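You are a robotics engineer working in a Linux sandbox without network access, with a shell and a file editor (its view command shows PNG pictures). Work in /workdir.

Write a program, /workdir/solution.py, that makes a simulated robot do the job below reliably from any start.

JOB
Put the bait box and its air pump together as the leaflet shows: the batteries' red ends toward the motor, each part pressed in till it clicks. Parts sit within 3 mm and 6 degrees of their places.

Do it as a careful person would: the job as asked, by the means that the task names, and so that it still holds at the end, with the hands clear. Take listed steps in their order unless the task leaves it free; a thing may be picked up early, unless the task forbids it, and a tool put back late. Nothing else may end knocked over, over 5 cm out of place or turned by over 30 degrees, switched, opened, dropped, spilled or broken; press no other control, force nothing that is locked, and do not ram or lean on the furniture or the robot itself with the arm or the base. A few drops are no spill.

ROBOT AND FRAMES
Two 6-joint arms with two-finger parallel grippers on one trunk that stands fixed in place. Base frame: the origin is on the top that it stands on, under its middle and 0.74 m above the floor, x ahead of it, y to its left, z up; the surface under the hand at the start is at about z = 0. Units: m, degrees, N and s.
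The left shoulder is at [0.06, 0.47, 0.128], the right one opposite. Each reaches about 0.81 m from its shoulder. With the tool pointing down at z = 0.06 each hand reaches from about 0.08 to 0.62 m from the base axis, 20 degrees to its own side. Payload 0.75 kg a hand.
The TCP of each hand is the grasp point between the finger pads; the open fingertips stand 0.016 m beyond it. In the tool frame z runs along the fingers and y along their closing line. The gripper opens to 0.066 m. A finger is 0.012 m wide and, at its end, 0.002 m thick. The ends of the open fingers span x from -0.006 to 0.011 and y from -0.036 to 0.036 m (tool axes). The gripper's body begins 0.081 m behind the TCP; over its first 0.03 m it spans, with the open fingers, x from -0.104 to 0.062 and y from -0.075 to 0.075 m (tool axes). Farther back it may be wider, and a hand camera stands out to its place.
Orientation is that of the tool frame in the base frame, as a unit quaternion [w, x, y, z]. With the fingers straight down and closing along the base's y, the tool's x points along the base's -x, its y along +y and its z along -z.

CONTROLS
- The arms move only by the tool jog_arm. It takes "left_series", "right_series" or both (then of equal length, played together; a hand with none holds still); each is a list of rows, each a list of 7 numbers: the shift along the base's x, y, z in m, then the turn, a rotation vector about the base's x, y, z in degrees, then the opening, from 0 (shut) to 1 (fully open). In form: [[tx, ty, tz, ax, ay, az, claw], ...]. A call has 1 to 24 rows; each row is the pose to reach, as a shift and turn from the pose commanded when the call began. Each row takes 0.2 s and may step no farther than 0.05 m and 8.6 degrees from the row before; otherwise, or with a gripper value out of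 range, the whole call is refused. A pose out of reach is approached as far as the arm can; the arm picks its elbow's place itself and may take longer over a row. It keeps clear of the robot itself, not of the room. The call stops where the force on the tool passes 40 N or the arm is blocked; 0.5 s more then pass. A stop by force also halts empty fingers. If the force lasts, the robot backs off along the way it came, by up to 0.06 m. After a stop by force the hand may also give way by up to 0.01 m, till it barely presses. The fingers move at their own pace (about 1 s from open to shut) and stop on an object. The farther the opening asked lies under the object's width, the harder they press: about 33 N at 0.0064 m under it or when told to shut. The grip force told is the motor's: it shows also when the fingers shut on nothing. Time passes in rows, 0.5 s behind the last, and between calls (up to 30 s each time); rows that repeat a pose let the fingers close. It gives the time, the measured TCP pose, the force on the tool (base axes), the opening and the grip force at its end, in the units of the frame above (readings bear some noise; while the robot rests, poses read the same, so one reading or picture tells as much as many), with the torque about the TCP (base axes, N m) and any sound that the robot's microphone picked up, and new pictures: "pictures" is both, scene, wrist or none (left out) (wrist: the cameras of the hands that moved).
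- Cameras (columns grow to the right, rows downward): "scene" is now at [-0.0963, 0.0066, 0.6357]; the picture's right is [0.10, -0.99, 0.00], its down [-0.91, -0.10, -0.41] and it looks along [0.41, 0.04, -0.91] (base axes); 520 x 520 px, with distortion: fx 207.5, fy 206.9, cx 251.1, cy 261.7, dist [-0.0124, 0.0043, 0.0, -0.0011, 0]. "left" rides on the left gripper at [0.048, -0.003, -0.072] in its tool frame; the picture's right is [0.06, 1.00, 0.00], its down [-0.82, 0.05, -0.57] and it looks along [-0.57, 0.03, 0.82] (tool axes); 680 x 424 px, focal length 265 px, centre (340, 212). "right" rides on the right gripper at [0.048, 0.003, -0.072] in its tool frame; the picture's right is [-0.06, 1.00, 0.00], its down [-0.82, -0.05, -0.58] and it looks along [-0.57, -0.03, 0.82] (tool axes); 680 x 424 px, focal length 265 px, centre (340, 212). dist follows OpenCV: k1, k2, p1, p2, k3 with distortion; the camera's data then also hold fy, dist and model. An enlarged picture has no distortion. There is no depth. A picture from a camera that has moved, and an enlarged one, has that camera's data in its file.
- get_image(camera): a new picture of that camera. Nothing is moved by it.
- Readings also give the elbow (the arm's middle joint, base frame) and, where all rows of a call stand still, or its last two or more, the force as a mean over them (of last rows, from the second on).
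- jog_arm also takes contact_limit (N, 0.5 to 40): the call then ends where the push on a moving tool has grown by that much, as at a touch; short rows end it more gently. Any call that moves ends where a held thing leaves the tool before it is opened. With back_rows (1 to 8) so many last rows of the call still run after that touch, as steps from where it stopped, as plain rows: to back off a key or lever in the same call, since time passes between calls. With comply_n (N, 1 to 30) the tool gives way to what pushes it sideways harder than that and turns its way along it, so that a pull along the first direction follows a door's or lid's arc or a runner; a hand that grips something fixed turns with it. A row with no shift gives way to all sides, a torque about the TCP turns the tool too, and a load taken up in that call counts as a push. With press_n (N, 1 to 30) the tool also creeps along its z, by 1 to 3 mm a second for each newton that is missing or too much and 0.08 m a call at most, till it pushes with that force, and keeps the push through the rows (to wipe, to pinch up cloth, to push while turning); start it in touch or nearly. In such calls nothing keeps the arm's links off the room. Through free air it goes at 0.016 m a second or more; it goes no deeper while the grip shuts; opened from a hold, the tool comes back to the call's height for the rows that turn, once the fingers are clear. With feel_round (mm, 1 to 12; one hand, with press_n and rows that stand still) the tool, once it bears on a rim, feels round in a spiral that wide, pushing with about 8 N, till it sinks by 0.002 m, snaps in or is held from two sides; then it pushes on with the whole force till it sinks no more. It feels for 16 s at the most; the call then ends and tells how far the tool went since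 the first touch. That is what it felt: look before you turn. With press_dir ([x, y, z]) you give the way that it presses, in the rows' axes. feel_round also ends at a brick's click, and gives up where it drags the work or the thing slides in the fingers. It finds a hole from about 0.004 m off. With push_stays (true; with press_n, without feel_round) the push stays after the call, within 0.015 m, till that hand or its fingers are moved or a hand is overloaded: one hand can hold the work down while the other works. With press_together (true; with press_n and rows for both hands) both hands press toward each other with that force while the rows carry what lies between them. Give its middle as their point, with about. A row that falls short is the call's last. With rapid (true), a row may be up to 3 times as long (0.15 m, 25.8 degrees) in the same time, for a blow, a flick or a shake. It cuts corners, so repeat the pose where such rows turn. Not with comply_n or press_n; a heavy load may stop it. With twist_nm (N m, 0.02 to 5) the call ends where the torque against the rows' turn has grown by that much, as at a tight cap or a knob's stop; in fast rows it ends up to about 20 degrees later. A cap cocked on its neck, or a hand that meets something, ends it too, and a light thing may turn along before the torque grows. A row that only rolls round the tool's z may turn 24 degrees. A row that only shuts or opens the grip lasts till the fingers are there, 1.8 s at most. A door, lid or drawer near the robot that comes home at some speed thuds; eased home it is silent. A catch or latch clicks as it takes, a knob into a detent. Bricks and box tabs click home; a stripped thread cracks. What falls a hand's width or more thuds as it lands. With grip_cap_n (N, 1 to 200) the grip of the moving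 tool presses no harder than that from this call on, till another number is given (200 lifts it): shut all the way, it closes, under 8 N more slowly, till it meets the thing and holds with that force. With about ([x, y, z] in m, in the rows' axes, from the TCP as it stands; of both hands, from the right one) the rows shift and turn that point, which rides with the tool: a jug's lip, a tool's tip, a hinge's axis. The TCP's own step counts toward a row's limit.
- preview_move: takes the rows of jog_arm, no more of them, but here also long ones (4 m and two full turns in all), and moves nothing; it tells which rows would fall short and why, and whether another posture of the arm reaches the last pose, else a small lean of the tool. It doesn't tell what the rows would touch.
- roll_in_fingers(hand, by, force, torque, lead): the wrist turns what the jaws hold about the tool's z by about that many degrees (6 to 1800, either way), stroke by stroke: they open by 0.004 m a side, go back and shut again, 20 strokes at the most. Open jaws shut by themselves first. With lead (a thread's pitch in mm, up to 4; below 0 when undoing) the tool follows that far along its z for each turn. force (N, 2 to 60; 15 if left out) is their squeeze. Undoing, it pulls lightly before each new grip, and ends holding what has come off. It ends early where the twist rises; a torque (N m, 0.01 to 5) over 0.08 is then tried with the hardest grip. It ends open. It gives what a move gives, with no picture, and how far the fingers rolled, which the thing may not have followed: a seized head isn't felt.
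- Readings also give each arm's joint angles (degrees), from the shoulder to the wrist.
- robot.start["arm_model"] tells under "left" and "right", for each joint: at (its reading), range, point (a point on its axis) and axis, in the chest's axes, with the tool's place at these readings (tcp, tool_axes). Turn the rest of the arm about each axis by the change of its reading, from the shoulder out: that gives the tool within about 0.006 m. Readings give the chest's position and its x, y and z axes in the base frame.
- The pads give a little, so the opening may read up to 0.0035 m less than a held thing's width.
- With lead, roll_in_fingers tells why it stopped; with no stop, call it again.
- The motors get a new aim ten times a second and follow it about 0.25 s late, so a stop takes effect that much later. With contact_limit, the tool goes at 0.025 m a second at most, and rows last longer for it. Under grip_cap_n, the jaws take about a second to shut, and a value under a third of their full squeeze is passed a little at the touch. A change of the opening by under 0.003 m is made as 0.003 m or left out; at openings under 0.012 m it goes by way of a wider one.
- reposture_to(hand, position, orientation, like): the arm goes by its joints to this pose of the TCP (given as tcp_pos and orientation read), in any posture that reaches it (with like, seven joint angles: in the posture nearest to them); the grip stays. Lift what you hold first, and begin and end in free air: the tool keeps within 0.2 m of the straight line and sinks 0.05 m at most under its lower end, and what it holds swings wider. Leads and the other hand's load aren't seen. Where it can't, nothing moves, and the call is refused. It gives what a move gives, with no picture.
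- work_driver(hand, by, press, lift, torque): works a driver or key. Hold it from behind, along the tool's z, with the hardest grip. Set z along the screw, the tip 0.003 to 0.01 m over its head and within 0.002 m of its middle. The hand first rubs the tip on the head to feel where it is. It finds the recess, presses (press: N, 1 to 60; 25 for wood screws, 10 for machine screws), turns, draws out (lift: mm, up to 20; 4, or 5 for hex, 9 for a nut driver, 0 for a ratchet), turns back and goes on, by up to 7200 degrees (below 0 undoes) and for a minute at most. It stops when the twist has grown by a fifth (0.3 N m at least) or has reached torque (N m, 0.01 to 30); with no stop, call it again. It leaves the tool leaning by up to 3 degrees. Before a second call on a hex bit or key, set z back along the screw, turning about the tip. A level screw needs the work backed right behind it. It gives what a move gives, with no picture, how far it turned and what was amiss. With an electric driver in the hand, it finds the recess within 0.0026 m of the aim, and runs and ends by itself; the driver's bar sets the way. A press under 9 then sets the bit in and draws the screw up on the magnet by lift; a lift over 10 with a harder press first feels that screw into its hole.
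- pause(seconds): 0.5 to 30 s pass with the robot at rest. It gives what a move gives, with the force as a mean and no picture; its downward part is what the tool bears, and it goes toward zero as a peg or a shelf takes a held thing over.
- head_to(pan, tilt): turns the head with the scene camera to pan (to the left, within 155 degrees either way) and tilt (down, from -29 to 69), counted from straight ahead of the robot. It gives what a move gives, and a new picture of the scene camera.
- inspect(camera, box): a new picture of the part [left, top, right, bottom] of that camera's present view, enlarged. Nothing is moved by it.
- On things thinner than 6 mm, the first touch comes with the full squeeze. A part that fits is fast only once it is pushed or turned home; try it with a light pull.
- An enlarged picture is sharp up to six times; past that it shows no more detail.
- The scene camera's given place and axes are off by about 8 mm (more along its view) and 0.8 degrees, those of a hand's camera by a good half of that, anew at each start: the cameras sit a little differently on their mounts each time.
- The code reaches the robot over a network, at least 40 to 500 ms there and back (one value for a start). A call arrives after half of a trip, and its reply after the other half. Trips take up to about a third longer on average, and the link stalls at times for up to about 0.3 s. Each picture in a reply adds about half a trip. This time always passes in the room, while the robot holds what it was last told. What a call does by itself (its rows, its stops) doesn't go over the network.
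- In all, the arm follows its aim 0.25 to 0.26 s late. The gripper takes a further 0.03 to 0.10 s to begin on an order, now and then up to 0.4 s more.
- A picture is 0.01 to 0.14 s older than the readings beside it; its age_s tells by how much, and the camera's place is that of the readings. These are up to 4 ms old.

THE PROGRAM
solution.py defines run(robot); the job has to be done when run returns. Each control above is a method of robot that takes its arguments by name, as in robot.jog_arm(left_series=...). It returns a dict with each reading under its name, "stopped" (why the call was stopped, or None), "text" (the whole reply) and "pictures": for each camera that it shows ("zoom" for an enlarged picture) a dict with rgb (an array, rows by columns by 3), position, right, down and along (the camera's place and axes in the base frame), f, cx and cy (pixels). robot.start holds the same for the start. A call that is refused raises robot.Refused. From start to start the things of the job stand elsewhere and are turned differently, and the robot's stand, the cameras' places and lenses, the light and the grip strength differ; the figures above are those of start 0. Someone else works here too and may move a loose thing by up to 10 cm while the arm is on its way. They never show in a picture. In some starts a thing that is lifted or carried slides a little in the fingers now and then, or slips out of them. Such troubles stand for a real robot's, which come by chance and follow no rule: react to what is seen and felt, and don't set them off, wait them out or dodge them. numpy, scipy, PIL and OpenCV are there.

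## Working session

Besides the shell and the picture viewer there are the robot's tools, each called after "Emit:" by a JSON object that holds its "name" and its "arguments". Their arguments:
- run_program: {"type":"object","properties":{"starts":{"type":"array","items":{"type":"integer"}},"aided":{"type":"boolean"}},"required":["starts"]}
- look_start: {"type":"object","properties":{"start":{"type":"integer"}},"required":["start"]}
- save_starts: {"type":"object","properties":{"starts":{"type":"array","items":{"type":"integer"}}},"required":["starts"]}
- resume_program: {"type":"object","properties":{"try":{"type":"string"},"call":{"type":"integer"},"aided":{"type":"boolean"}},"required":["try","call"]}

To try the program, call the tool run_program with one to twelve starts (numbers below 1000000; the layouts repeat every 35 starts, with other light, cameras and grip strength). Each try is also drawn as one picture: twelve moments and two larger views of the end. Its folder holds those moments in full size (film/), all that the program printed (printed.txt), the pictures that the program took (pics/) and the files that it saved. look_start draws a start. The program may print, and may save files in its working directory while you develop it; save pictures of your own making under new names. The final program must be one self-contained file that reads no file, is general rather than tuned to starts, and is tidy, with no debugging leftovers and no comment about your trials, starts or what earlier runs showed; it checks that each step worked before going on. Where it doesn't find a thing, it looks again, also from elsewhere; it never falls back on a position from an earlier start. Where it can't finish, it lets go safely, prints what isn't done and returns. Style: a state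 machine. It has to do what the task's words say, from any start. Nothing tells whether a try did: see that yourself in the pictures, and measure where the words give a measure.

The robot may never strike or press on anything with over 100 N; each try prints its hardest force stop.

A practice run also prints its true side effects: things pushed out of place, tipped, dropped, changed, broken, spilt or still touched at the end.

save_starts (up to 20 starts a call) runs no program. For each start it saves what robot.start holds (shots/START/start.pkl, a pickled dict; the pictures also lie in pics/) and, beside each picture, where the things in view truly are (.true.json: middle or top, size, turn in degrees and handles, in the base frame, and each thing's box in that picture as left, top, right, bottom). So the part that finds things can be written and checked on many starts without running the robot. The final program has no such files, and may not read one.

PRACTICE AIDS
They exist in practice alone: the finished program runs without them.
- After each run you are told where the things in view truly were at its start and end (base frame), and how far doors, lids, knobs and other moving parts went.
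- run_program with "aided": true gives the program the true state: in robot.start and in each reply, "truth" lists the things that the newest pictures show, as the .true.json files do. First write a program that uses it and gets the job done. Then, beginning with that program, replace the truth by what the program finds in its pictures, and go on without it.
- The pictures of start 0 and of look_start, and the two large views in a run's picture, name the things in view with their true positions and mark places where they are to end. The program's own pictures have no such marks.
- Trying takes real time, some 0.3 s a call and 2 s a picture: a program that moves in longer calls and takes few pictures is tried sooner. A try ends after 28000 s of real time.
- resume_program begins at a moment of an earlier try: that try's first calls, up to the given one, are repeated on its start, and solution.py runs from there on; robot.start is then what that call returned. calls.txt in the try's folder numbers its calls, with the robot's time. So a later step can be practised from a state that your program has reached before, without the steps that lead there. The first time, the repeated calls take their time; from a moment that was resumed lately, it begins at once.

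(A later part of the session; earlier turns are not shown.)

```bash
cd /workdir && ls && wc -l src/*.py ex/hook.py && cat mk.sh && cat src/j_job.py
```

```text
ex
lay.py
mk.sh
mont.py
pics
runs
shots
solution.py
src
start0
v
   79 src/a_geom.py
  160 src/b_shape.py
   63 src/c_parts.py
  243 src/d_vision.py
  151 src/e_kin.py
  212 src/f_arm.py
  245 src/g_plan.py
  105 src/h_find.py
  166 src/i_cell.py
  344 src/j_job.py
  123 ex/hook.py
 1891 total
#!/bin/bash
# usage: mk.sh [extra files]  -> solution.py from src plus extras
cat src/*.py "$@" > solution.py && python3 -c "import ast;ast.parse(open('solution.py').read())" && wc -l solution.py


# ---------------------------------------------------------------- the job as a state machine

State = Enum('State', 'SURVEY CHOOSE SEARCH TAKE CARRY SET_DOWN INSERT CHECK PRESS RECOVER FINISH DONE')

# The narrow passages on a part's way in: the height over its seat to aim from, and the height that shows it is through.
PASSAGES = {'lid': [(11, 2)], 'pump': [(8, 1)], 'battery': [(24, 14)], 'cover': [(38, 28), (24, 14)],
            'pipe': [(75, 58), (16, 5)], 'plug': [(12, 3)]}
# How far over its seat a part may stand when only the click is wanting.
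PROUD = {'lid': 4, 'pump': 3, 'battery': 9, 'cover': 4, 'pipe': 6, 'plug': 4}
DODGES = np.array([(0, 0, 0), (1.6, 0, 0), (-1.6, 0, 0), (0, 1.6, 0), (0, -1.6, 0),
                   (2.2, 2.2, 0), (-2.2, -2.2, 0), (2.2, -2.2, 0), (-2.2, 2.2, 0)]) * MM
GENTLE, FIRM, HARD = 6, 26, 34
PATIENCE = {State.SEARCH: 5, State.TAKE: 9, State.INSERT: 14, State.PRESS: 6, State.RECOVER: 12, State.CHOOSE: 24}


def misfit(part, frame):
    """How a part stands to a frame, in that frame's axes: the shift of its pivot, and its turn."""
    relative = inverse(frame) @ part.frame
    rotation = turn_vector(relative[:3, :3]) * {'battery': 1 - X, 'plug': 1 - Z}.get(part.name, 1)
    return carry(relative, part.pivot) - part.pivot, rotation


class Job:
    """Each state is a method that does one piece of the work, checks it and names the next state."""

    def __init__(self, robot):
        self.cell = Cell(robot)
        self.rig = self.cell.rig
        self.visits, self.trouble = Counter(), None
        self.part = self.arm = self.hold = self.goal = self.lid_seat = None
        self.box_moves, self.presses, self.clicks, self.dodge = 0, 0, 0, DODGES[0]

    def run(self):
        state = State.SURVEY
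        while state is not State.DONE:
            self.visits[state] += 1
            if self.visits[state] > PATIENCE.get(state, np.inf):
                state = State.FINISH
            try:
                state = getattr(self, state.name.lower())()
            except (Trouble, np.linalg.LinAlgError) as trouble:
                self.trouble = trouble
                state = State.DONE if self.visits[State.RECOVER] > PATIENCE[State.RECOVER] else State.RECOVER
        left = [part.name for name in SEATS for part in self.cell.named(name) if not part.seated]
        print(f'Not clicked in: {", ".join(left)}. Last trouble: {self.trouble}.' if left else 'All parts are clicked in.')

    @property
    def parent(self):
        return self.cell.named(SEATS[self.part.name][0])[0]

    @property
    def target(self):
        """Where the part in work is to go: its seat as that now stands, or a place on the table."""
        return self.goal if self.part.seat is None else self.parent.frame @ self.part.seat

    def over_target(self, rise):
        """The tool's pose that holds the part so high over its target."""
        return shifted(self.target, self.target[:3, :3] @ self.dodge + rise * Z) @ inverse(self.part.place)

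    def lose(self, part):
        part.put(None, part.frame, ANYWHERE)
        part.found, part.seated = False, False

    def watch(self, above=True):
        """Measure the held part and what is to take it, by the hand's camera and from above."""
        views = [self.cell.look(self.arm, self.part)]
        if above or not views[0][self.part]:
            views.append(self.cell.look_from_above(self.part, *[self.cell.box] * (self.part.seat is not None)))
        if not any(verdicts[self.part] for verdicts in views):
            raise Trouble(f'the {self.part.name} is not seen in the hand')
        seen = [verdicts[part] for verdicts in views for part in (self.parent, self.cell.marker(self.cell.box))
                ] if self.part.seat is not None else []
        if False in seen and True not in seen:
            self.cell.box.found = False
            raise Trouble('the box has gone')

    def let_go(self, parent):
        arm, part = self.arm, self.part
        part.put(parent, part.frame, LET_GO)
        arm.load = None
        arm.grip(self.hold.width + 0.012)
        arm.move(arm.tool.frame @ STAND_OFF)
        arm.grip(OPEN)

    def survey(self):
        """Find everything, and learn the errors of the arms and the cameras."""
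        self.cell.make_way()
        self.rig.turn_head(0, 58)
        self.cell.locate(self.cell.leaflet, self.rig.overview)
        self.cell.scan()
        for arm in self.rig.arms:
            self.cell.calibrate(arm)
        return State.SEARCH if self.cell.missing() else State.CHOOSE

    def search(self):
        """Look for what is missing: from where the hand is, from above with the arms away, then from elsewhere."""
        cell = self.cell
        for arm in cell.abroad:
            cell.discover(self.rig.hand_view(arm))
        if cell.missing():
            cell.make_way()
            cell.scan()
        for arm in self.rig.arms:
            for view in cell.tour(arm, STATIONS + LOOKOUTS) if cell.missing() and not arm.load else ():
                cell.study(view)
                cell.discover(view)
                if not cell.missing():
                    break
        if cell.missing():
            self.trouble = f'the {cell.missing()[0].name} is not found'
        return State.CARRY if self.arm and self.arm.load else State.CHOOSE

    def choose(self):
        """Pick the next part in the leaflet's order, and the arm, the hold and the goal for it."""
        cell, box = self.cell, self.cell.box
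        name = next((name for name in SEATS if not all(part.seated for part in cell.named(name))), None)
        if name is None:
            return State.FINISH
        for thing in cell.parts:
            marker = cell.marker(thing)
            if not thing.parent and thing.found and marker.doubted and cell.look_from_above(thing)[marker] is False:
                thing.found = False
                return State.SEARCH
        parts = [part for part in cell.named(name) if not part.seated and part.root.found]
        if not parts or not box.found:
            return State.SEARCH
        if name == 'lid':
            sources = [(part.name, part.frame) for part in cell.parts[1:] if part.found]
            transfer, self.lid_seat = best_site(self.rig.arms, box.frame, sources, cell.bodies(box), self.box_moves < 2)
            if transfer.arm and not cell.lid.parent:
                self.box_moves += 1
                return self.begin(box, transfer, None)
        parent, slots = cell.named(SEATS[name][0])[0], SEATS[name][1]
        taken = [part.seat[:3, 3] for part in cell.named(name) if part.seated]
        seats = [self.lid_seat] if name == 'lid' else [seat for slot in slots for seat in slot
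                                                       if all(norm(seat[:3, 3] - other) > MM for other in taken)]
        goals = [parent.frame @ seat for seat in seats]
        options = {part: next_transfer(self.rig.arms, name, part.frame, goals, cell.bodies(part))
                   for part in [part for part in parts if part.parent] or parts}
        part = min(options, key=lambda part: options[part].cost)
        if not options[part].arm:
            self.trouble = f'no hand can bring the {name} to its place'
            return State.FINISH
        return self.begin(part, options[part], next((seat for seat, goal in zip(seats, goals) if goal is options[part].goal), None))

    def begin(self, part, transfer, seat):
        self.part, self.arm, self.hold, self.goal = part, transfer.arm, transfer.hold, transfer.goal
        part.seat, self.dodge, self.presses = seat, DODGES[0], 0
        return State.TAKE

    def take(self):
        """Close in on the part under the hand camera's eye, grip it and lift it."""
        cell, arm, part, hold = self.cell, self.arm, self.part, self.hold
        planned = part.frame

        def grasp(back=0.0):
            return part.frame @ hold.frame @ pose(-back * Z)

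        def still_there():
            verdict = cell.look(arm, part)[part]
            if verdict is False:
                self.lose(part)
            shift, rotation = misfit(part, planned)
            return part.root.found and norm(shift) < 0.02 and norm(rotation) < 15 * DEG

        cell.make_way(arm)
        cell.travel(arm, grasp(0.07), then=grasp())
        if not still_there():
            return State.CHOOSE
        arm.grip(hold.opening)
        arm.move(grasp(0.034))
        if not still_there():
            raise Trouble(f'the {part.name} has moved')
        arm.settle(grasp(0.02), sideways=1.5 * MM, angle=1 * DEG)
        arm.settle(grasp(), sideways=1 * MM, upright=1.5 * MM, angle=1 * DEG)
        arm.grip(0)
        if abs(arm.read('grip_width') - hold.width) > 0.005:
            arm.shunned.append((grasp(), 2))
            part.doubted = True
            raise Trouble(f'the fingers missed the {part.name}')
        if cell.stand.parent is part:
            cell.stand.put(None, cell.stand.frame, spread(0, 0))
            cell.stand.found = True
        part.put(arm.tool, part.frame, GRIPPED)
        arm.load = part
        upward = part.frame[:3, 2] if part is cell.pipe else Z
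        arm.move(shifted(arm.tool.frame, LIFT_OUT.get(part.name, LIFT) * upward), pace=0.01)
        part.loosen(SLIDING)
        if not cell.look(arm, part)[part]:
            raise Trouble(f'the {part.name} is not seen in the hand')
        return State.CARRY

    def carry(self):
        """Bring the part over its target; if the hold it really has won't do there, over a free place instead."""
        cell, arm, part = self.cell, self.arm, self.part
        if part.seat is not None and not cell.box.found:
            return State.SEARCH
        held = [Hold(inverse(part.place), self.hold.width, self.hold.opening)]
        lift, bodies = LIFT_IN.get(part.name, LIFT), cell.bodies(part)
        if np.isinf(effort([arm], held, [self.target], lift, bodies).min()):
            self.aim_at_table()
        cell.make_way(arm)
        cell.travel(arm, self.over_target(lift + 0.015), then=self.over_target(0))
        self.watch()
        return State.SET_DOWN if part.seat is None else State.INSERT

    def aim_at_table(self):
        """Make the nearest place where the hand can lay the part down its target."""
        cell, arm, part = self.cell, self.arm, self.part
        held = [Hold(inverse(part.place), self.hold.width, self.hold.opening)]
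        if part is cell.pipe:
            places, tolls = np.array([cell.stand.frame @ IN_STAND]), np.zeros(1)
        else:
            places, tolls = free_places(part.name, cell.bodies(part), *RELAY_GRID)
        costs = effort([arm], held, places).ravel() + tolls + 5 * norm(places[:, :3, 3] - part.frame[:3, 3])
        nearest = np.argsort(costs)[:40]
        costs = costs[nearest] + effort([arm], held, places[nearest], LIFT, cell.bodies(part)).ravel()
        if np.isinf(costs.min()):
            raise Trouble(f'there is no place to lay the {part.name} down')
        part.seat, self.goal, self.dodge = None, places[nearest[costs.argmin()]], DODGES[0]

    def set_down(self):
        self.arm.settle(self.over_target(0.05 if self.part is self.cell.pipe else 0.008), sideways=1.5 * MM, angle=1 * DEG)
        self.arm.sink(self.over_target(0), GENTLE, beyond=6 * MM)
        self.let_go(None)
        if self.cell.look(self.arm, self.part)[self.part] is False:
            self.lose(self.part)
        return State.CHOOSE

    def insert(self):
        """Feed the part gently through each narrow passage, then push it home."""
        arm, part, self.clicks = self.arm, self.part, self.rig.clicks
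        for above, through in np.array(PASSAGES[part.name]) * MM:
            arm.settle(self.over_target(above + 0.008), sideways=1 * MM)
            self.watch()
            arm.settle(self.over_target(above), sideways=0.5 * MM)
            if self.feed(through, GENTLE, 0):
                return self.leave()
            shift, rotation = misfit(part, self.target)
            if shift[2] > through + 2.5 * MM or norm(rotation[:2]) > 4.5 * DEG:
                return self.draw_back(rotation)
        if self.feed(0, FIRM, 6 * MM) or self.in_mouth():
            return self.leave()
        return self.draw_back(misfit(part, self.target)[1])

    def feed(self, rise, force, beyond):
        clicked = self.arm.sink(self.over_target(rise), force, beyond)
        self.cell.box.loosen(JOSTLED)
        self.part.loosen(SLIDING)
        self.watch(above=False)
        return clicked

    def in_mouth(self):
        shift, rotation = misfit(self.part, self.target)
        return norm(shift[:2]) < 3 * MM and shift[2] < PROUD[self.part.name] * MM and norm(rotation) < 5 * DEG

    def leave(self):
        self.let_go(self.parent)
        return State.CHECK

    def draw_back(self, rotation):
        """Lift a part that has caught on an edge, and aim a little aside: its tilt tells where the edge is."""
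        lean = np.cross(rotation, Z) * (-1 if self.part.name == 'cover' else 1)
        if norm(lean) > 2.5 * DEG and norm(self.dodge) < 2.5 * MM:
            self.dodge = self.dodge + unit(lean) * MM
        else:
            self.dodge = DODGES[self.visits[State.INSERT] % len(DODGES)]
        rise = PASSAGES[self.part.name][-1][0] * MM + 0.012 - misfit(self.part, self.target)[0][2]
        self.arm.move(shifted(self.arm.tool.frame, max(rise, 0.012) * Z), pace=0.005)
        self.trouble = f'the {self.part.name} caught on an edge'
        return State.INSERT

    def check(self):
        """Judge the part that was let go: it has to have clicked, and to be seen in its place."""
        cell, part = self.cell, self.part
        seen = [cell.look(self.arm, part)[part], cell.look_from_above(part, cell.box)[part]]
        if False in seen and True not in seen:
            self.lose(part)
            return State.CHOOSE
        shift, rotation = misfit(part, self.target)
        if self.rig.clicks > self.clicks and norm(shift) < 3 * MM and norm(rotation) < 6 * DEG:
            part.seated, self.visits = True, Counter()
            return State.CHOOSE
        self.trouble = f'the {part.name} did not click in'
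        return State.PRESS if self.in_mouth() and self.presses < 2 else State.CHOOSE

    def press(self):
        """Push the part home with the fingertips, which bear more than a grip does."""
        cell, part, choices = self.cell, self.part, PRESSES[self.part.name]
        self.presses += 1
        costs = effort(self.rig.arms, choices, [part.frame], LIFT, cell.bodies(part))
        push = cheapest(self.rig.arms, choices, costs + [[[arm is not self.arm]] for arm in self.rig.arms], [part.frame])
        if not push.arm:
            return State.CHOOSE
        arm = self.arm = push.arm

        def spot(rise):
            return shifted(part.frame @ push.hold.frame, rise * Z)

        cell.make_way(arm)
        cell.travel(arm, spot(0.05), then=spot(0))
        if cell.look(arm, part)[part] is False:
            return State.CHECK
        arm.grip(push.hold.opening)
        arm.settle(spot(0.02), sideways=1.5 * MM)
        arm.settle(spot(0.006), sideways=1 * MM)
        arm.sink(spot(0), HARD, beyond=0.01)
        arm.move(spot(0.06))
        arm.grip(OPEN)
        cell.box.loosen(JOSTLED)
        part.loosen(LET_GO)
        return State.CHECK

    def recover(self):
        """Get the hand clear after a mishap, and find out what it still holds."""
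        arm = self.arm
        if arm is None:
            return State.SURVEY
        if arm.load and abs(arm.read('grip_width') - self.hold.width) > 0.008:
            self.lose(arm.load)
            arm.load = None
        if not arm.load and arm.read('gripper_force') > 5:
            arm.grip(arm.read('grip_width') + 0.012)
        if arm.tool.frame[2, 3] < 0.2:
            arm.move(shifted(arm.tool.frame, LIFT * Z) if arm.load else arm.tool.frame @ STAND_OFF)
        if arm.load:
            return State.CARRY
        arm.grip(OPEN)
        return State.SEARCH if self.cell.missing() else State.CHOOSE

    def finish(self):
        """Lay down whatever is still held, and take the hands away."""
        if self.arm and self.arm.load:
            self.aim_at_table()
            self.cell.travel(self.arm, self.over_target(LIFT_IN.get(self.part.name, LIFT)))
            self.set_down()
        self.cell.make_way()
        return State.DONE


def run(robot):
    Job(robot).run()
```

```bash
cd /workdir && cat src/g_plan.py
```

```text
# ---------------------------------------------------------------- holds and seats, in mm

PAD = np.array([3, 0, 8]) * MM
STAND_OFF = pose(-0.07 * Z)
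LEANS = (0, 15, -15, 30, -30, 42, -42)
HAND_POINTS = Body('hand', HAND).shell(0.02)


def hand_balls(opening):
    """Centres and radii of balls that cover the hand, in the tool's frame."""
    fingers = np.vstack([Finger(side, opening).shell() for side in (1, -1)])
    return np.vstack([np.c_[fingers, np.zeros(len(fingers))], np.c_[HAND_POINTS, np.full(len(HAND_POINTS), 0.006)]])


@dataclass(eq=False)
class Hold:
    """The tool's pose in a part's frame, and the width of what lies between the fingers."""
    frame: np.ndarray
    width: float
    opening: float


def holds(pad, closing, width, leans=LEANS, towards=-Z, spare=20):
    """Holds with the pads at a point, leaned about the closing line, with the hand either way round."""
    result = []
    for lean, side in itertools.product(leans, (1, -1)):
        fingers = turn(lean * DEG * closing) @ towards
        axes = np.c_[np.cross(side * closing, fingers), side * closing, fingers]
        result.append(Hold(pose(np.array(pad) * MM - axes @ PAD, axes), width * MM, min((width + spare) * MM, OPEN)))
    return result


def presses(x, y, z, yaws=range(0, 180, 30), opening=0):
    """Holds with the fingertips on a spot."""
    return [hold for yaw in yaws for hold in holds((x, y, z + 8), turn(yaw * DEG * Z) @ Y, opening, LEANS[:3], spare=0)]


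def seats(x, y, z, yaws=(0,)):
    return np.array([pose(np.array([x, y, z]) * MM, turn(yaw * DEG * Z)) for yaw in yaws])


HOLDS = {
    'box': holds((0, 66, 70), Y, 8) + holds((0, -66, 70), Y, 8),
    'lid': holds((10, -14, 26), X, 12),
    'pump': holds((54, 0, 28), Y, 40) + holds((61, 11, 41), X, 42, (-33, -39, -45, -51, -57))
            + holds((48, 8, 22), Z, 44, (0, 20, -20), towards=-Y),
    'battery': holds((0, 0, 0), Y, 26) + holds((0, 0, 0), X, 50),
    'cover': holds((0, 0, 20), Y, 40),
    'pipe': holds((0, 58, 132), X, 14),
    'plug': [hold for yaw in range(0, 180, 30) for hold in holds((0, 0, 22), turn(yaw * DEG * Z) @ X, 21.5, LEANS[:5])],
}
PRESSES = {'lid': presses(10, -6, 38), 'pump': presses(3, 0, 10), 'battery': presses(0, 0, 12.4, [0], opening=8),
           'cover': presses(0, 0, 33.5), 'pipe': presses(0, 64, 140), 'plug': presses(0, 0, 29)}
SEATS = {
    'lid': ('box', [seats(0, 0, 78, (0, 180))]),
    'pump': ('lid', [seats(0, 38, 14)]),
    'battery': ('pump', [seats(5.5, 0, 23), seats(-49.5, 0, 23)]),
    'cover': ('pump', [seats(-22, 0, 10, (0, 180))]),
    'pipe': ('pump', [seats(61, -66, -68)]),
    'plug': ('lid', [seats(-52, -26, 6, range(0, 360, 30))]),
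}
IN_STAND = pose(0.0088 * Z, turn(-3 * DEG * X))
RESTS = {'pump': [pose(), pose(0.02 * Z, turn(90 * DEG * X))], 'battery': [pose(0.013 * Z)], 'pipe': []}
LIFT_OUT = {'pipe': 0.075}
LIFT_IN = {'pipe': 0.085}
LIFT = 0.045
RELAY = 2.0
SHRUG = np.array([0, -1, 0, 0, 1, 0]) * DEG
LOW_THINGS = Body('low things', [block(OTHER, (-100, 800), (-600, 600), (-40, 40))])
RELAY_GRID = np.arange(0.12, 0.46, 0.05), np.arange(-0.33, 0.34, 0.055), range(0, 360, 30)


# ---------------------------------------------------------------- planning

def clearance(points, radii, bodies, table=True):
    """The least gap that balls around the points of each row leave to the table and to the bodies."""
    flat = points.reshape(-1, 3)
    gaps = flat[:, 2].copy() if table else np.full(len(flat), 0.1)
    for body in bodies:
        size = max(solid.radius + norm(solid.frame[:3, 3]) for solid in body.solids)
        near = norm(flat - body.frame[:3, 3]) < size + 0.08
        if near.any():
            gaps[near] = np.minimum(gaps[near], body.distance(flat[near]))
    return (gaps.reshape(points.shape[:-1]) - radii).min(-1)


def arm_clearance(arm, tools, balls, bodies):
    """The gap that the forearm, and balls that ride on the tool, leave at each tool pose."""
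    elbows, wrists = arm.kinematics.forearm(tools)
    forearm = np.stack([elbows + share * (wrists - elbows) for share in np.linspace(0.4, 1, 5)], -2)
    points = balls[..., :3] @ np.swapaxes(tools[..., :3, :3], -1, -2) + tools[..., None, :3, 3]
    return np.minimum(clearance(points, balls[..., 3], bodies), clearance(forearm, 0.045, bodies))


def strain(arm, tools):
    """How awkward these tool poses are for an arm; infinite where it can't take them."""
    angles, spare = arm.kinematics.solve(tools)
    low, high = arm.kinematics.limits.T
    room = np.minimum(angles - low, high - angles) / DEG - (5, 5, 0, 14, 9, 14)
    lean = np.arccos(np.clip(-tools[..., 2, 2], -1, 1)) / DEG
    cost = (lean / 35) ** 2 + (np.maximum(0.07 - spare, 0) / 0.035) ** 2 + (angles[..., 3] / (70 * DEG)) ** 2
    cost += (np.maximum(1 - room / 12, 0) ** 2).sum(-1) + (np.maximum(40 - angles[..., 4] / DEG, 0) / 15) ** 2
    for frame, toll in arm.shunned:
        near = (norm(tools[..., :3, 3] - frame[:3, 3]) < 0.03) & ((tools[..., :3, :3] * frame[:3, :3]).sum((-1, -2)) > 2.95)
        cost += np.where(near, toll, 0)
    able = (spare > 0.012) & (room > 0).all(-1) & (angles[..., 4] > 15 * DEG) & (np.abs(angles[..., 3]) < 100 * DEG)
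    return np.where(able & (lean < 62) & (np.abs(tools[..., 2, 1]) < 0.35), cost, np.inf)


def effort(arms, choices, frames, lift=LIFT, bodies=()):
    """The cost of taking or setting down a part, indexed by arm, by the part's pose and by hold.

    It covers the hand in touch, standing off and lifted, and how near it comes to any bodies given.
    """
    tools = np.array(frames)[:, None] @ np.array([hold.frame for hold in choices])
    stations = np.array([tools, tools @ STAND_OFF, pose(lift * Z) @ tools])
    costs = np.array([strain(arm, stations).max(0) for arm in arms])
    for arm, table in zip(arms, costs) if bodies else ():
        able = np.nonzero(np.isfinite(table))
        if len(able[0]):
            balls = np.array([hand_balls(hold.opening) for hold in choices])[able[1]]
            gaps = arm_clearance(arm, stations[:, able[0], able[1]], balls, bodies).min(0)
            table[able] += np.where(gaps > 0.001, (np.maximum(0.012 - gaps, 0) / 0.008) ** 2, np.inf)
    return costs


@dataclass
class Transfer:
    """One arm carries a part to a goal in one hold."""
    cost: float = np.inf
    arm: Arm = None
    hold: Hold = None
    goal: np.ndarray = None


def cheapest(arms, choices, costs, goals):
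    a, g, h = np.unravel_index(costs.argmin(), costs.shape)
    return Transfer(costs[a, g, h], arms[a], choices[h], goals[g]) if np.isfinite(costs.min()) else Transfer()


def free_places(name, bodies, xs, ys, yaws):
    """Resting poses of a part on a grid that leave a gap to all bodies, and a cost for narrow gaps."""
    frames = np.array([pose((x, y, 0), turn(yaw * DEG * Z)) @ rest
                       for x, y, yaw, rest in itertools.product(xs, ys, yaws, RESTS.get(name, [pose()]))]).reshape(-1, 4, 4)
    shell = Body(name, SHAPES[name]).shell(0.03)
    gaps = clearance(shell @ np.swapaxes(frames[:, :3, :3], 1, 2) + frames[:, None, :3, 3], 0, bodies, table=False)
    return frames[gaps > 0.015], (np.maximum(0.06 - gaps[gaps > 0.015], 0) / 0.025) ** 2


def next_transfer(arms, name, source, goals, bodies):
    """The transfer that brings a part to one of its goals or, if that is easier, to a place on the way."""
    take = effort(arms, HOLDS[name], [source], LIFT_OUT.get(name, LIFT), bodies)
    put = effort(arms, HOLDS[name], goals, LIFT_IN.get(name, LIFT), bodies)
    best = cheapest(arms, HOLDS[name], take + put, goals)
    if best.cost < take.min() + put.min() + RELAY + 1:
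        return best
    places, tolls = free_places(name, bodies, *RELAY_GRID)
    if not len(places):
        return best
    there, finish = effort(arms, HOLDS[name], places), put.min(1, keepdims=True)
    remaining = (there + finish).min((0, 2)) + tolls + RELAY
    finish = np.minimum(finish, (there + remaining[:, None]).min(1, keepdims=True) + 2 * RELAY)
    costs = (there + take).min((0, 2)) + (there + finish).min((0, 2)) + tolls + RELAY
    for tried, k in enumerate(np.argsort(costs)[:80]):
        if costs[k] >= best.cost or (tried > 20 and best.arm):
            break
        stop = effort(arms, HOLDS[name], places[k:k + 1], LIFT, bodies)
        relay = cheapest(arms, HOLDS[name], take + stop + (stop + finish).min() + tolls[k] + RELAY, places[k:k + 1])
        best = min(best, relay, key=lambda transfer: transfer.cost)
    return best


def outlook(arms, lids, sources):
    """For each pose that the lid might end in, the cost of bringing the parts there from their sources."""
    total = np.zeros(len(lids))
    for name, source in sources:
        parent, choices = SEATS[name]
        on_lid = {'box': inverse(choices[0][0]), 'lid': pose(), 'pump': SEATS['pump'][1][0][0]}[parent]
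        take = effort(arms, HOLDS[name], [source], LIFT_OUT.get(name, LIFT))
        put = np.min([effort(arms, HOLDS[name], lids @ on_lid @ seat, LIFT_IN.get(name, LIFT))
                      for seat in choices[0][:1 if name == 'lid' else 2]], 0)
        by_relay = put.min((0, 2)) + RELAY + 2 if RESTS.get(name, True) else np.inf
        total += np.minimum(np.minimum((take + put).min((0, 2)), by_relay), 50)
        if name not in ('lid', 'pipe'):
            grip = carry(source, HOLDS[name][0].frame[:3, 3])
            local = np.einsum('kji,kj->ki', lids[:, :3, :3], grip - lids[:, :3, 3])
            total += (np.maximum(0.11 - SHAPES['box'][0].distance(local * (1, 1, 0)), 0) / 0.035) ** 2
    return total


def best_site(arms, box, sources, bodies, movable):
    """Where the box should stand for the work: a transfer, which has no arm if it can stay, and the lid's seat."""
    places, tolls = free_places('box', bodies, np.arange(0.15, 0.33, 0.025), np.arange(-0.15, 0.11, 0.025), range(0, 180, 15))
    places, tolls = np.concatenate([[box], places]), np.r_[0, tolls + 3 + 4 * norm(places[:, :3, 3] - box[:3, 3])]
    lid_seats = SEATS['lid'][1][0]
    costs = np.array([tolls + outlook(arms, places @ seat, sources) for seat in lid_seats])
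    take = effort(arms, HOLDS['box'], [box], LIFT, bodies)
    for side, k in zip(*np.unravel_index(np.argsort(costs, axis=None), costs.shape)):
        if k == 0:
            return Transfer(0, goal=box), lid_seats[side]
        if not movable:
            continue
        goals = places[k] @ seats(0, 0, 0, (0, 180))
        transfer = cheapest(arms, HOLDS['box'], take + effort(arms, HOLDS['box'], goals, LIFT, bodies), goals)
        if transfer.cost < 5:
            return transfer, inverse(transfer.goal) @ places[k] @ lid_seats[side]


def spaced(arm, corners):
    """Postures along straight lines in joint space, about one row of a jog apart."""
    postures = []
    for first, last in zip(corners, corners[1:]):
        tools = [arm.links_at(first + share * (last - first))[-1] for share in np.linspace(0, 1, 9)]
        steps = np.array([difference(after, before) for before, after in zip(tools, tools[1:])])
        count = int(8 * max(norm(steps[:, :3]).max() / 0.03, norm(steps[:, 3:]).max() / (6.5 * DEG)) + 0.98)
        postures += [first + (last - first) * (k + 1) / count for k in range(count)]
    return postures or [corners[-1]]


def route(arm, goal, bodies):
    """Postures that bring the tool to the goal, lifting from the shoulder as far as it takes to keep clear."""
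    balls = hand_balls(arm.read('grip_width'))
    if arm.load:
        balls = np.vstack([balls, np.pad(arm.load.body.at(arm.load.place).shell(), ((0, 0), (0, 1)))])

    def gaps(tools):
        return np.array([arm_clearance(arm, np.array(tools), balls, group) for group in (bodies, [LOW_THINGS])]).T

    ends, end_gaps = (arm.angles, arm.posture_for(goal)), gaps([arm.tool.frame, goal])
    low, high = arm.kinematics.limits.T
    best, best_slack = None, -np.inf
    for lifts in sorted(itertools.product((0, 8, 18, 32), repeat=2), key=sum):
        above = [np.clip(end + lift * SHRUG, np.minimum(low + 0.1, end), np.maximum(high - 0.1, end))
                 for end, lift in zip(ends, lifts)]
        postures = spaced(arm, [ends[0], *above, ends[1]])
        ramp = 0.005 * np.arange(len(postures))[:, None]
        need = np.minimum(0.03, np.minimum(end_gaps[0] + ramp, end_gaps[1] + ramp[::-1]))
        slack = (gaps([arm.links_at(angles)[-1] for angles in postures]) - need).min()
        if slack > best_slack:
            best, best_slack = postures, slack
        if slack > -0.002:
            break
    return best
```

```bash
cd /workdir && cat src/i_cell.py src/f_arm.py
```

```text
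# ---------------------------------------------------------------- the table as the robot knows it

POSES = {
    'leaflet': turned([pose()], range(-120, -59, 6)),
    'box': turned([pose()], range(0, 180, 15)),
    'lid': turned([pose()]),
    'pump': turned([*RESTS['pump'], pose(0.02 * Z, turn(-90 * DEG * X))]),
    'cover': turned([pose()], range(0, 180, 15)),
    'plug': [pose()],
    'battery': turned(RESTS['battery']),
    'pipe': turned([IN_STAND]),
}
ANYWHERE = spread((20 * MM, 20 * MM, 0.2 * MM), (0.15 * DEG, 0.15 * DEG, 5 * DEG))
LET_GO = spread((2 * MM, 2 * MM, 1.5 * MM), 2 * DEG)
JOSTLED = spread((1.5 * MM, 1.5 * MM, 0), (0, 0, 1 * DEG))
GRIPPED = spread(2 * MM, 2.5 * DEG)
SLIDING = spread((1.5 * MM, 0.3 * MM, 1.5 * MM), (0.7 * DEG, 4 * DEG, 0.7 * DEG))
ASTRAY = spread(5 * MM, 6 * DEG)
TILES = (((0.04, 0.64), (-0.24, 0.24)), ((0.04, 0.64), (0.12, 0.56)), ((0.04, 0.64), (-0.50, -0.08)))
STATIONS = (((0.26, 0.30, 0.27), -50), ((0.28, 0.17, 0.25), -100), ((0.36, 0.25, 0.26), -10))
LOOKOUTS = (((0.42, 0.10, 0.25), -90), ((0.16, 0.16, 0.25), -90), ((0.30, 0.0, 0.25), -30), ((0.45, 0.40, 0.22), -60))
PARKED = ((0.30, 0.47, 0.28), 0)


class Cell:
    """The things on the table, the ways to see them, and the arms' ways between them."""

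    def __init__(self, robot):
        self.rig = Rig(robot)
        names = 'box lid pump cover plug battery battery pipe stand leaflet'.split()
        self.things = [Thing(self.rig.belief, name) for name in names]
        self.box, self.lid, *_, self.pipe, self.stand, self.leaflet = self.things
        self.parts = self.things[:-2]
        for part in self.parts:
            part.pivot = HOLDS[part.name][0].frame[:3, 3] * (part is not self.box)
        self.stand.hang(self.pipe, inverse(IN_STAND), spread(0, 0))
        self.abroad = list(self.rig.arms)

    def named(self, name):
        return [thing for thing in self.things if thing.name == name]

    def bodies(self, *left_out):
        return [thing.body for thing in self.things if thing.root.found and thing not in left_out] + FIXTURES

    def marker(self, thing):
        """The part by which a thing is best known: a closed box shows mostly its lid."""
        return self.lid if thing is self.box and self.lid.seated else thing

    def missing(self):
        return [part for part in self.parts if part.root is part and not part.found]

    def study(self, view):
        """Fit the known parts to a view; tells for each if it is there, or None if the view can't tell."""
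        verdicts = dict.fromkeys(self.parts)
        for part in self.parts * 2:
            if part.root.found and verdicts[part] is None:
                verdicts[part] = self.rig.measure(part, part.body, view, self.bodies(part))
                part.doubted = part.doubted if verdicts[part] is None else not verdicts[part]
        return verdicts

    def refit(self, part, view):
        """Try to find a part that has slid or tilted away from where it was believed to be."""
        pivot, others = carry(part.frame, part.pivot), self.bodies(part)
        axis = next((arm.tool for arm in self.rig.arms if arm.load is part), part).frame[:3, 1]
        mount = pose(-pivot) @ part.frame
        starts = [pose(pivot, turn(angle * DEG * axis)) for angle in (0, 15, -15, 30, -30)]
        fits = [fit([part.body.at(start @ mount)], start, np.linalg.inv(ASTRAY), [view], others) for start in starts]
        best = max(fits, key=lambda result: result.share * result.length)
        if best.share < 0.7 or best.length < 0.06:
            return False
        part.put(part.parent, best.frame @ mount, ASTRAY)
        part.doubted = not self.rig.measure(part, part.body, view, others, search=False)
        return not part.doubted

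    def locate(self, thing, view, closer=True):
        """Look for a thing anywhere in a view, and more closely if the view cuts it off."""
        marker = self.marker(thing)
        riders = [other for other in self.things if other.root is thing and other is not marker]
        group = [other.body.at(inverse(marker.frame) @ other.frame) for other in (marker, *riders)]
        rests = POSES[thing.name] if marker is thing else turned([marker.seat])
        share = 0.35 if thing is self.leaflet else 0.7
        view.frame = view.camera.frame
        frame = Search(view, group, rests, self.bodies()).best(share)
        if frame is None:
            return
        shell = marker.body.at(frame).shell()
        if thing is not self.leaflet and view.shows(view.project(shell)[0]).mean() < 0.9:
            if closer and view.camera is self.rig.scene:
                self.locate(thing, self.rig.scene_view(shell, margin=20), closer=False)
            return
        thing.hang(None, frame @ inverse(marker.frame) @ thing.frame, ANYWHERE + (thing is self.pipe) * LET_GO)
        thing.found, marker.doubted = True, False
        if thing is not self.leaflet:
            thing.found = bool(self.rig.measure(marker, marker.body, view, self.bodies(marker), search=False))

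    def discover(self, view):
        for part in self.missing():
            self.locate(part, view)

    def scan(self):
        """Go over the whole table with the scene camera, for parts that have gone and for missing ones."""
        views = [self.rig.scene_view(np.array([(x, y, 0) for x in xs for y in ys]), margin=0) for xs, ys in TILES]
        if not self.leaflet.found:
            self.locate(self.leaflet, views[0])
        for view in views:
            self.study(view)
        for part in self.parts:
            part.found &= part.parent is not None or not self.marker(part).doubted
        for view in views:
            self.discover(view)

    def look(self, arm, *parts):
        """Look with a hand's camera, and closely for the given parts; tells for each part if it is there."""
        view = self.rig.hand_view(arm)
        verdicts = self.study(view)
        for part in parts:
            if verdicts[part] is False or (verdicts[part] is None and part is arm.load):
                verdicts[part] = self.refit(part, view)
        return verdicts

    def look_from_above(self, *parts):
        return self.study(self.rig.scene_view(np.vstack([part.body.shell() for part in parts])))

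    def travel(self, arm, goal, then=None):
        """Bring a hand to the goal, if the robot allows that and the pose that is to follow."""
        postures = route(arm, goal, self.bodies(arm.load))
        if then is not None and not arm.reaches([*postures, arm.posture_for(then)]):
            arm.shunned.append((then, np.inf))
            raise Trouble(f'the {arm.side} arm would fall short')
        if arm not in self.abroad:
            self.abroad.append(arm)
        arm.drive(postures)
        if arm.load:
            arm.load.loosen(SLIDING)

    def station(self, arm, position, yaw):
        """A pose given for the left arm, or its mirror image for the right one."""
        side = np.sign(arm.kinematics.shoulder[1])
        return pose(np.array(position) * (1, side, 1), pointing(side * yaw * DEG))

    def make_way(self, working=None):
        """Park the arms that are not at work."""
        for arm in [arm for arm in self.abroad if arm is not working]:
            self.travel(arm, self.station(arm, *PARKED))
            self.abroad.remove(arm)

    def tour(self, arm, stations):
        """Views of the table from those stations that the hand can safely take."""
        self.make_way(arm)
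        for goal in (self.station(arm, *station) for station in stations):
            if arm_clearance(arm, goal, hand_balls(OPEN), self.bodies()) > 0.02:
                self.travel(arm, goal)
                yield self.rig.hand_view(arm)

    def calibrate(self, arm):
        """Learn where the hand's camera sits from the fingertips, and the joints' errors from the parts."""
        for view in self.tour(arm, STATIONS):
            if not np.any(arm.camera.colour_cast):
                view.balance()
            mask, view.masked = view.masked, 0 * view.masked
            self.rig.measure(arm.tool, Body('fingers', arm.fingers(), arm.tool.frame), view, [], share=0.8)
            view.masked = mask
            self.study(view)
            self.discover(view)


# ---------------------------------------------------------------- the robot

OPEN = 0.066
UNEXPLAINED = spread(0.7 * MM, 0.2 * DEG)
AS_LENGTH = np.array([1, 1, 1, 0.2, 0.2, 0.2])
PLAY = np.array([0.09, 0.62, 0.28, 0.15, 0.16, 0.14]) * DEG
STIFFNESS = np.array([350, 350, 350, 55, 55, 55])
SINK_STEP = 2 * MM


class Trouble(Exception):
    """A step did not go as planned."""


def quaternion_pose(position, wxyz):
    return pose(position, Rotation.from_quat(np.roll(wxyz, -1)).as_matrix())


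class Arm:
    """One arm with its gripper and camera. Goals are true poses; the belief turns them into readings."""

    def __init__(self, rig, side):
        self.rig, self.side, start = rig, side, rig.robot.start
        self.kinematics = Kinematics(start['arm_model'][side], np.array(start['chest position']))
        doubts = [spread(2.5 * MM, (0.4 + 0.6 * Z) * DEG)]
        doubts += [spread(0.3 * MM, (0.1 + offset * axis) * DEG)
                   for offset, axis in zip((0.6, 0.6, 3.5, 3.5, 3.5), Kinematics.AXES[1:])]
        self.joints = []
        for place, doubt in zip(self.kinematics.places, doubts):
            self.joints.append(Link(rig.belief, self.joints[-1] if self.joints else None, place, doubt))
        self.tool = Link(rig.belief, self.joints[-1], pose(), UNEXPLAINED)
        self.reading = quaternion_pose(self.read('tcp_pos'), self.read('orientation'))
        mount = inverse(self.reading) @ camera_frame(start['pictures'][side])
        self.camera = Camera(rig.belief, self.tool, mount, spread(3.5 * MM, 0.5 * DEG))
        self.opening, self.load, self.angles = OPEN, None, None
        self.slack, self.strain, self.shunned = 0 * PLAY, 0 * PLAY, []
        self.track()

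    def read(self, name):
        return self.rig.readings[f'{self.side}_{name}']

    def track(self):
        """Follow the readings. What the joint errors don't explain is forgotten as the hand moves on."""
        reading = quaternion_pose(self.read('tcp_pos'), self.read('orientation'))
        memory = np.exp(-norm(difference(reading, self.reading) * AS_LENGTH) / 0.15)
        self.reading, self.angles = reading, self.kinematics.solve(reading)[0]
        for joint, axis, angle in zip(self.joints, Kinematics.AXES, self.angles):
            joint.motion = pose(axes=turn(axis * angle))
        self.tool.place = nudged(pose(), memory * difference(self.tool.place, pose()))
        self.tool.fade(memory)
        self.tool.loosen((1 - memory ** 2) * UNEXPLAINED)

    def links_at(self, angles):
        """The true frames of the links at these joint readings."""
        return chain([joint.place for joint in self.joints], angles)

    def fingers(self, opening=None):
        opening = self.read('grip_width') if opening is None else opening
        return [Finger(side, opening) for side in (1, -1)]

    def bodies(self):
        """A rough model of the arm, for what it hides in a picture."""
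        width = self.read('grip_width') / MM / 2
        fingers = [block(ROBOT, xs, (side * width, side * (width + thick)), zs) for side in (1, -1)
                   for xs, thick, zs in (((-8, 12), 7, (-4, 16)), ((-18, 18), 16, (-30, -4)), ((-28, 30), 27, (-76, -30)))]
        beam = [block(ROBOT, (-45, 45), (-45, 45), (-40, 335))]
        return [Body('hand', HAND + fingers, self.tool.frame), *(Body('arm', beam, self.joints[k].frame) for k in (1, 2))]

    def posture_for(self, goal):
        """The joint readings at which the tool truly is at the goal."""
        reading = goal
        for _ in range(4):
            reading = reading @ inverse(self.links_at(self.kinematics.solve(reading)[0])[-1] @ self.tool.place) @ goal
        return self.kinematics.solve(reading)[0]

    def rows(self, frames, origin):
        """Rows of a jog, whose rotation vectors run on past a half turn."""
        steps = np.array([difference(frame, origin) for frame in frames])
        for before, vector in zip(steps[:, 3:], steps[1:, 3:]):
            vector[:] = min(vector, vector - 2 * np.pi * unit(vector), key=lambda choice: norm(choice - before))
        return [[*map(float, step / (1, 1, 1, DEG, DEG, DEG)), self.opening / OPEN] for step in steps]

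    def drive(self, postures, push=None):
        """Pass through joint postures, taking up each joint's play wherever it turns round.

        With a push, the soft joints are wound up so that the tool bears straight down with that force.
        """
        frames, last = [self.kinematics.tool(self.angles + self.slack + self.strain)], self.angles
        for posture in postures:
            self.slack, last = np.clip(self.slack + 5 * (posture - last), -PLAY, PLAY), posture
            command = posture + self.slack - (push or 0) * self.kinematics.levers(posture) / STIFFNESS
            frames += line(frames[-1], self.kinematics.tool(command), 0.045, 8 * DEG)
        for first in range(1, len(frames), 20):
            reply = self.rig.call('jog_arm', **{f'{self.side}_series': self.rows(frames[first:first + 20], frames[first - 1])})
            if reply['stopped'] or 'out of reach' in reply['text']:
                self.slack, self.strain = 0 * PLAY, 0 * PLAY
                raise Trouble(f'the {self.side} arm {reply["stopped"] or "fell short"}')
        self.strain = 0 * PLAY if push is None else command - self.angles - self.slack

    def reaches(self, postures):
        """Whether the robot would let the arm pass through these postures."""
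        picks = np.unique(np.linspace(0, len(postures) - 1, 24).astype(int))
        rows = self.rows([self.kinematics.tool(postures[k]) for k in picks], self.reading)
        return 'fall short' not in self.rig.call('preview_move', **{f'{self.side}_series': rows})['text']

    def move(self, goal, pace=0.02):
        """Go along a straight line."""
        frames = line(self.reading, self.kinematics.tool(self.posture_for(goal)), pace, 5 * DEG)
        self.drive(self.kinematics.solve(np.array(frames))[0])

    def settle(self, goal, sideways=0.6 * MM, upright=2 * MM, angle=0.5 * DEG):
        """Work against the joints' friction till the hand is at the goal."""
        for _ in range(7):
            error = difference(goal, self.tool.frame)
            if norm(error[:2]) < sideways and abs(error[2]) < upright and norm(error[3:]) < angle:
                return
            self.move(goal, pace=0.012)
            if goal[2, 3] < self.tool.frame[2, 3] - 3 * MM and self.read('force')[2] > 15:
                raise Trouble(f'the {self.side} hand met something')

    def sink(self, goal, limit, beyond=0.0):
        """Go down the vertical through the goal, pushing harder where held up, and unload again.

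        It ends at a click, at the limit of force, or that far beyond the goal; it tells whether it clicked.
        """
        push, clicks = 0.0, self.rig.clicks
        for _ in range(50):
            height = self.tool.frame[2, 3] - goal[2, 3]
            if self.rig.clicks > clicks or height < -beyond or push > limit + 2 or self.read('force')[2] > 36:
                break
            self.drive([self.posture_for(shifted(goal, (height - SINK_STEP) * Z))], min(push, limit))
            missing = self.tool.frame[2, 3] - goal[2, 3] - height + SINK_STEP
            push = max(push + min(1.3 * missing / (self.kinematics.levers(self.angles) ** 2 / STIFFNESS).sum(), 3.5), 0)
        self.drive([self.angles] * 2)
        return self.rig.clicks > clicks

    def grip(self, opening):
        self.opening = float(np.clip(opening, 0, OPEN))
        self.drive([self.angles])


class Rig:
    """The robot, its latest readings and the belief."""

    def __init__(self, robot):
        self.robot, self.readings, self.belief = robot, dict(robot.start), Belief()
        self.arms = [Arm(self, side) for side in ('left', 'right')]
        self.scene = Camera(self.belief, None, pose(), spread(0, 0))
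        self.clicks = 0

    def call(self, control, **arguments):
        try:
            reply = getattr(self.robot, control)(**arguments)
        except self.robot.Refused as refusal:
            raise Trouble(f'{control} was refused: {refusal}') from refusal
        self.readings.update(reply)
        self.clicks += any(sound in str(reply.get('heard')) for sound in ('snap', 'click'))
        for arm in self.arms:
            arm.track()
        return reply

    def turn_head(self, pan, tilt):
        picture = self.call('head_to', pan=pan, tilt=tilt)['pictures']['scene']
        self.scene.hang(None, camera_frame(picture), spread(10 * MM, 0.8 * DEG))
        self.overview = View(picture, self.scene)
        self.overview.balance()

    def hand_view(self, arm):
        view = View(self.call('get_image', camera=arm.side)['pictures'][arm.side], arm.camera)
        view.robot = [body for other in self.arms if other is not arm for body in other.bodies()]
        for finger in arm.fingers():
            for hull in finger.hulls:
                view.mask(carry(arm.tool.frame, hull))
        return view

    def scene_view(self, points, margin=8):
        """An enlarged scene picture that covers these points."""
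        self.overview.frame = self.scene.frame
        pixels, size = self.overview.project(points)[0], self.overview.size
        half = np.clip(np.ptp(pixels, axis=0).max() / 2 + margin, size.min() / 12, size.min() / 2)
        centre = np.clip((pixels.min(0) + pixels.max(0)) / 2, half, size - half)
        box = [int(value) for value in np.r_[centre - half, centre + half]]
        view = View(self.call('inspect', camera='scene', box=box)['pictures']['zoom'], self.scene)
        view.robot = [body for arm in self.arms for body in arm.bodies()]
        return view

    def measure(self, link, body, view, others, share=0.6, search=True):
        """Fit a body that rides on a link to a view, and learn from the fit if it is a good one.

        Returns whether the body is there, or None if the view shows too little of it to tell.
        """
        view.frame, pivot = view.camera.frame, body.frame[:3, 3]
        slopes = link.slopes(pivot) - view.camera.slopes(pivot)
        covariance = slopes @ self.belief.covariance @ slopes.T + spread(0.2 * MM, 0.12 * DEG)
        covariance[:3, :3] += np.outer(pivot - view.eye, pivot - view.eye) * 0.005 ** 2
        edges = visible_edges(view, [body], others)
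        if len(edges.points) < 8:
            return None
        doubt = np.mean(norm(edges.slopes(pivot) @ np.linalg.cholesky(covariance)) / edges.projected()[2])
        needed = 0.02 + 6 * doubt * search
        if len(edges.points) * edges.length * share < needed:
            return None
        prior = np.linalg.inv(covariance)
        result = fit([body], body.frame, prior, [view], others, search)
        step = difference(result.frame, body.frame)
        if result.share < share or result.length < needed or step @ prior @ step > 30:
            return False
        self.belief.correct(slopes, prior, step, result.evidence)
        view.frame = view.camera.frame
        return True
```

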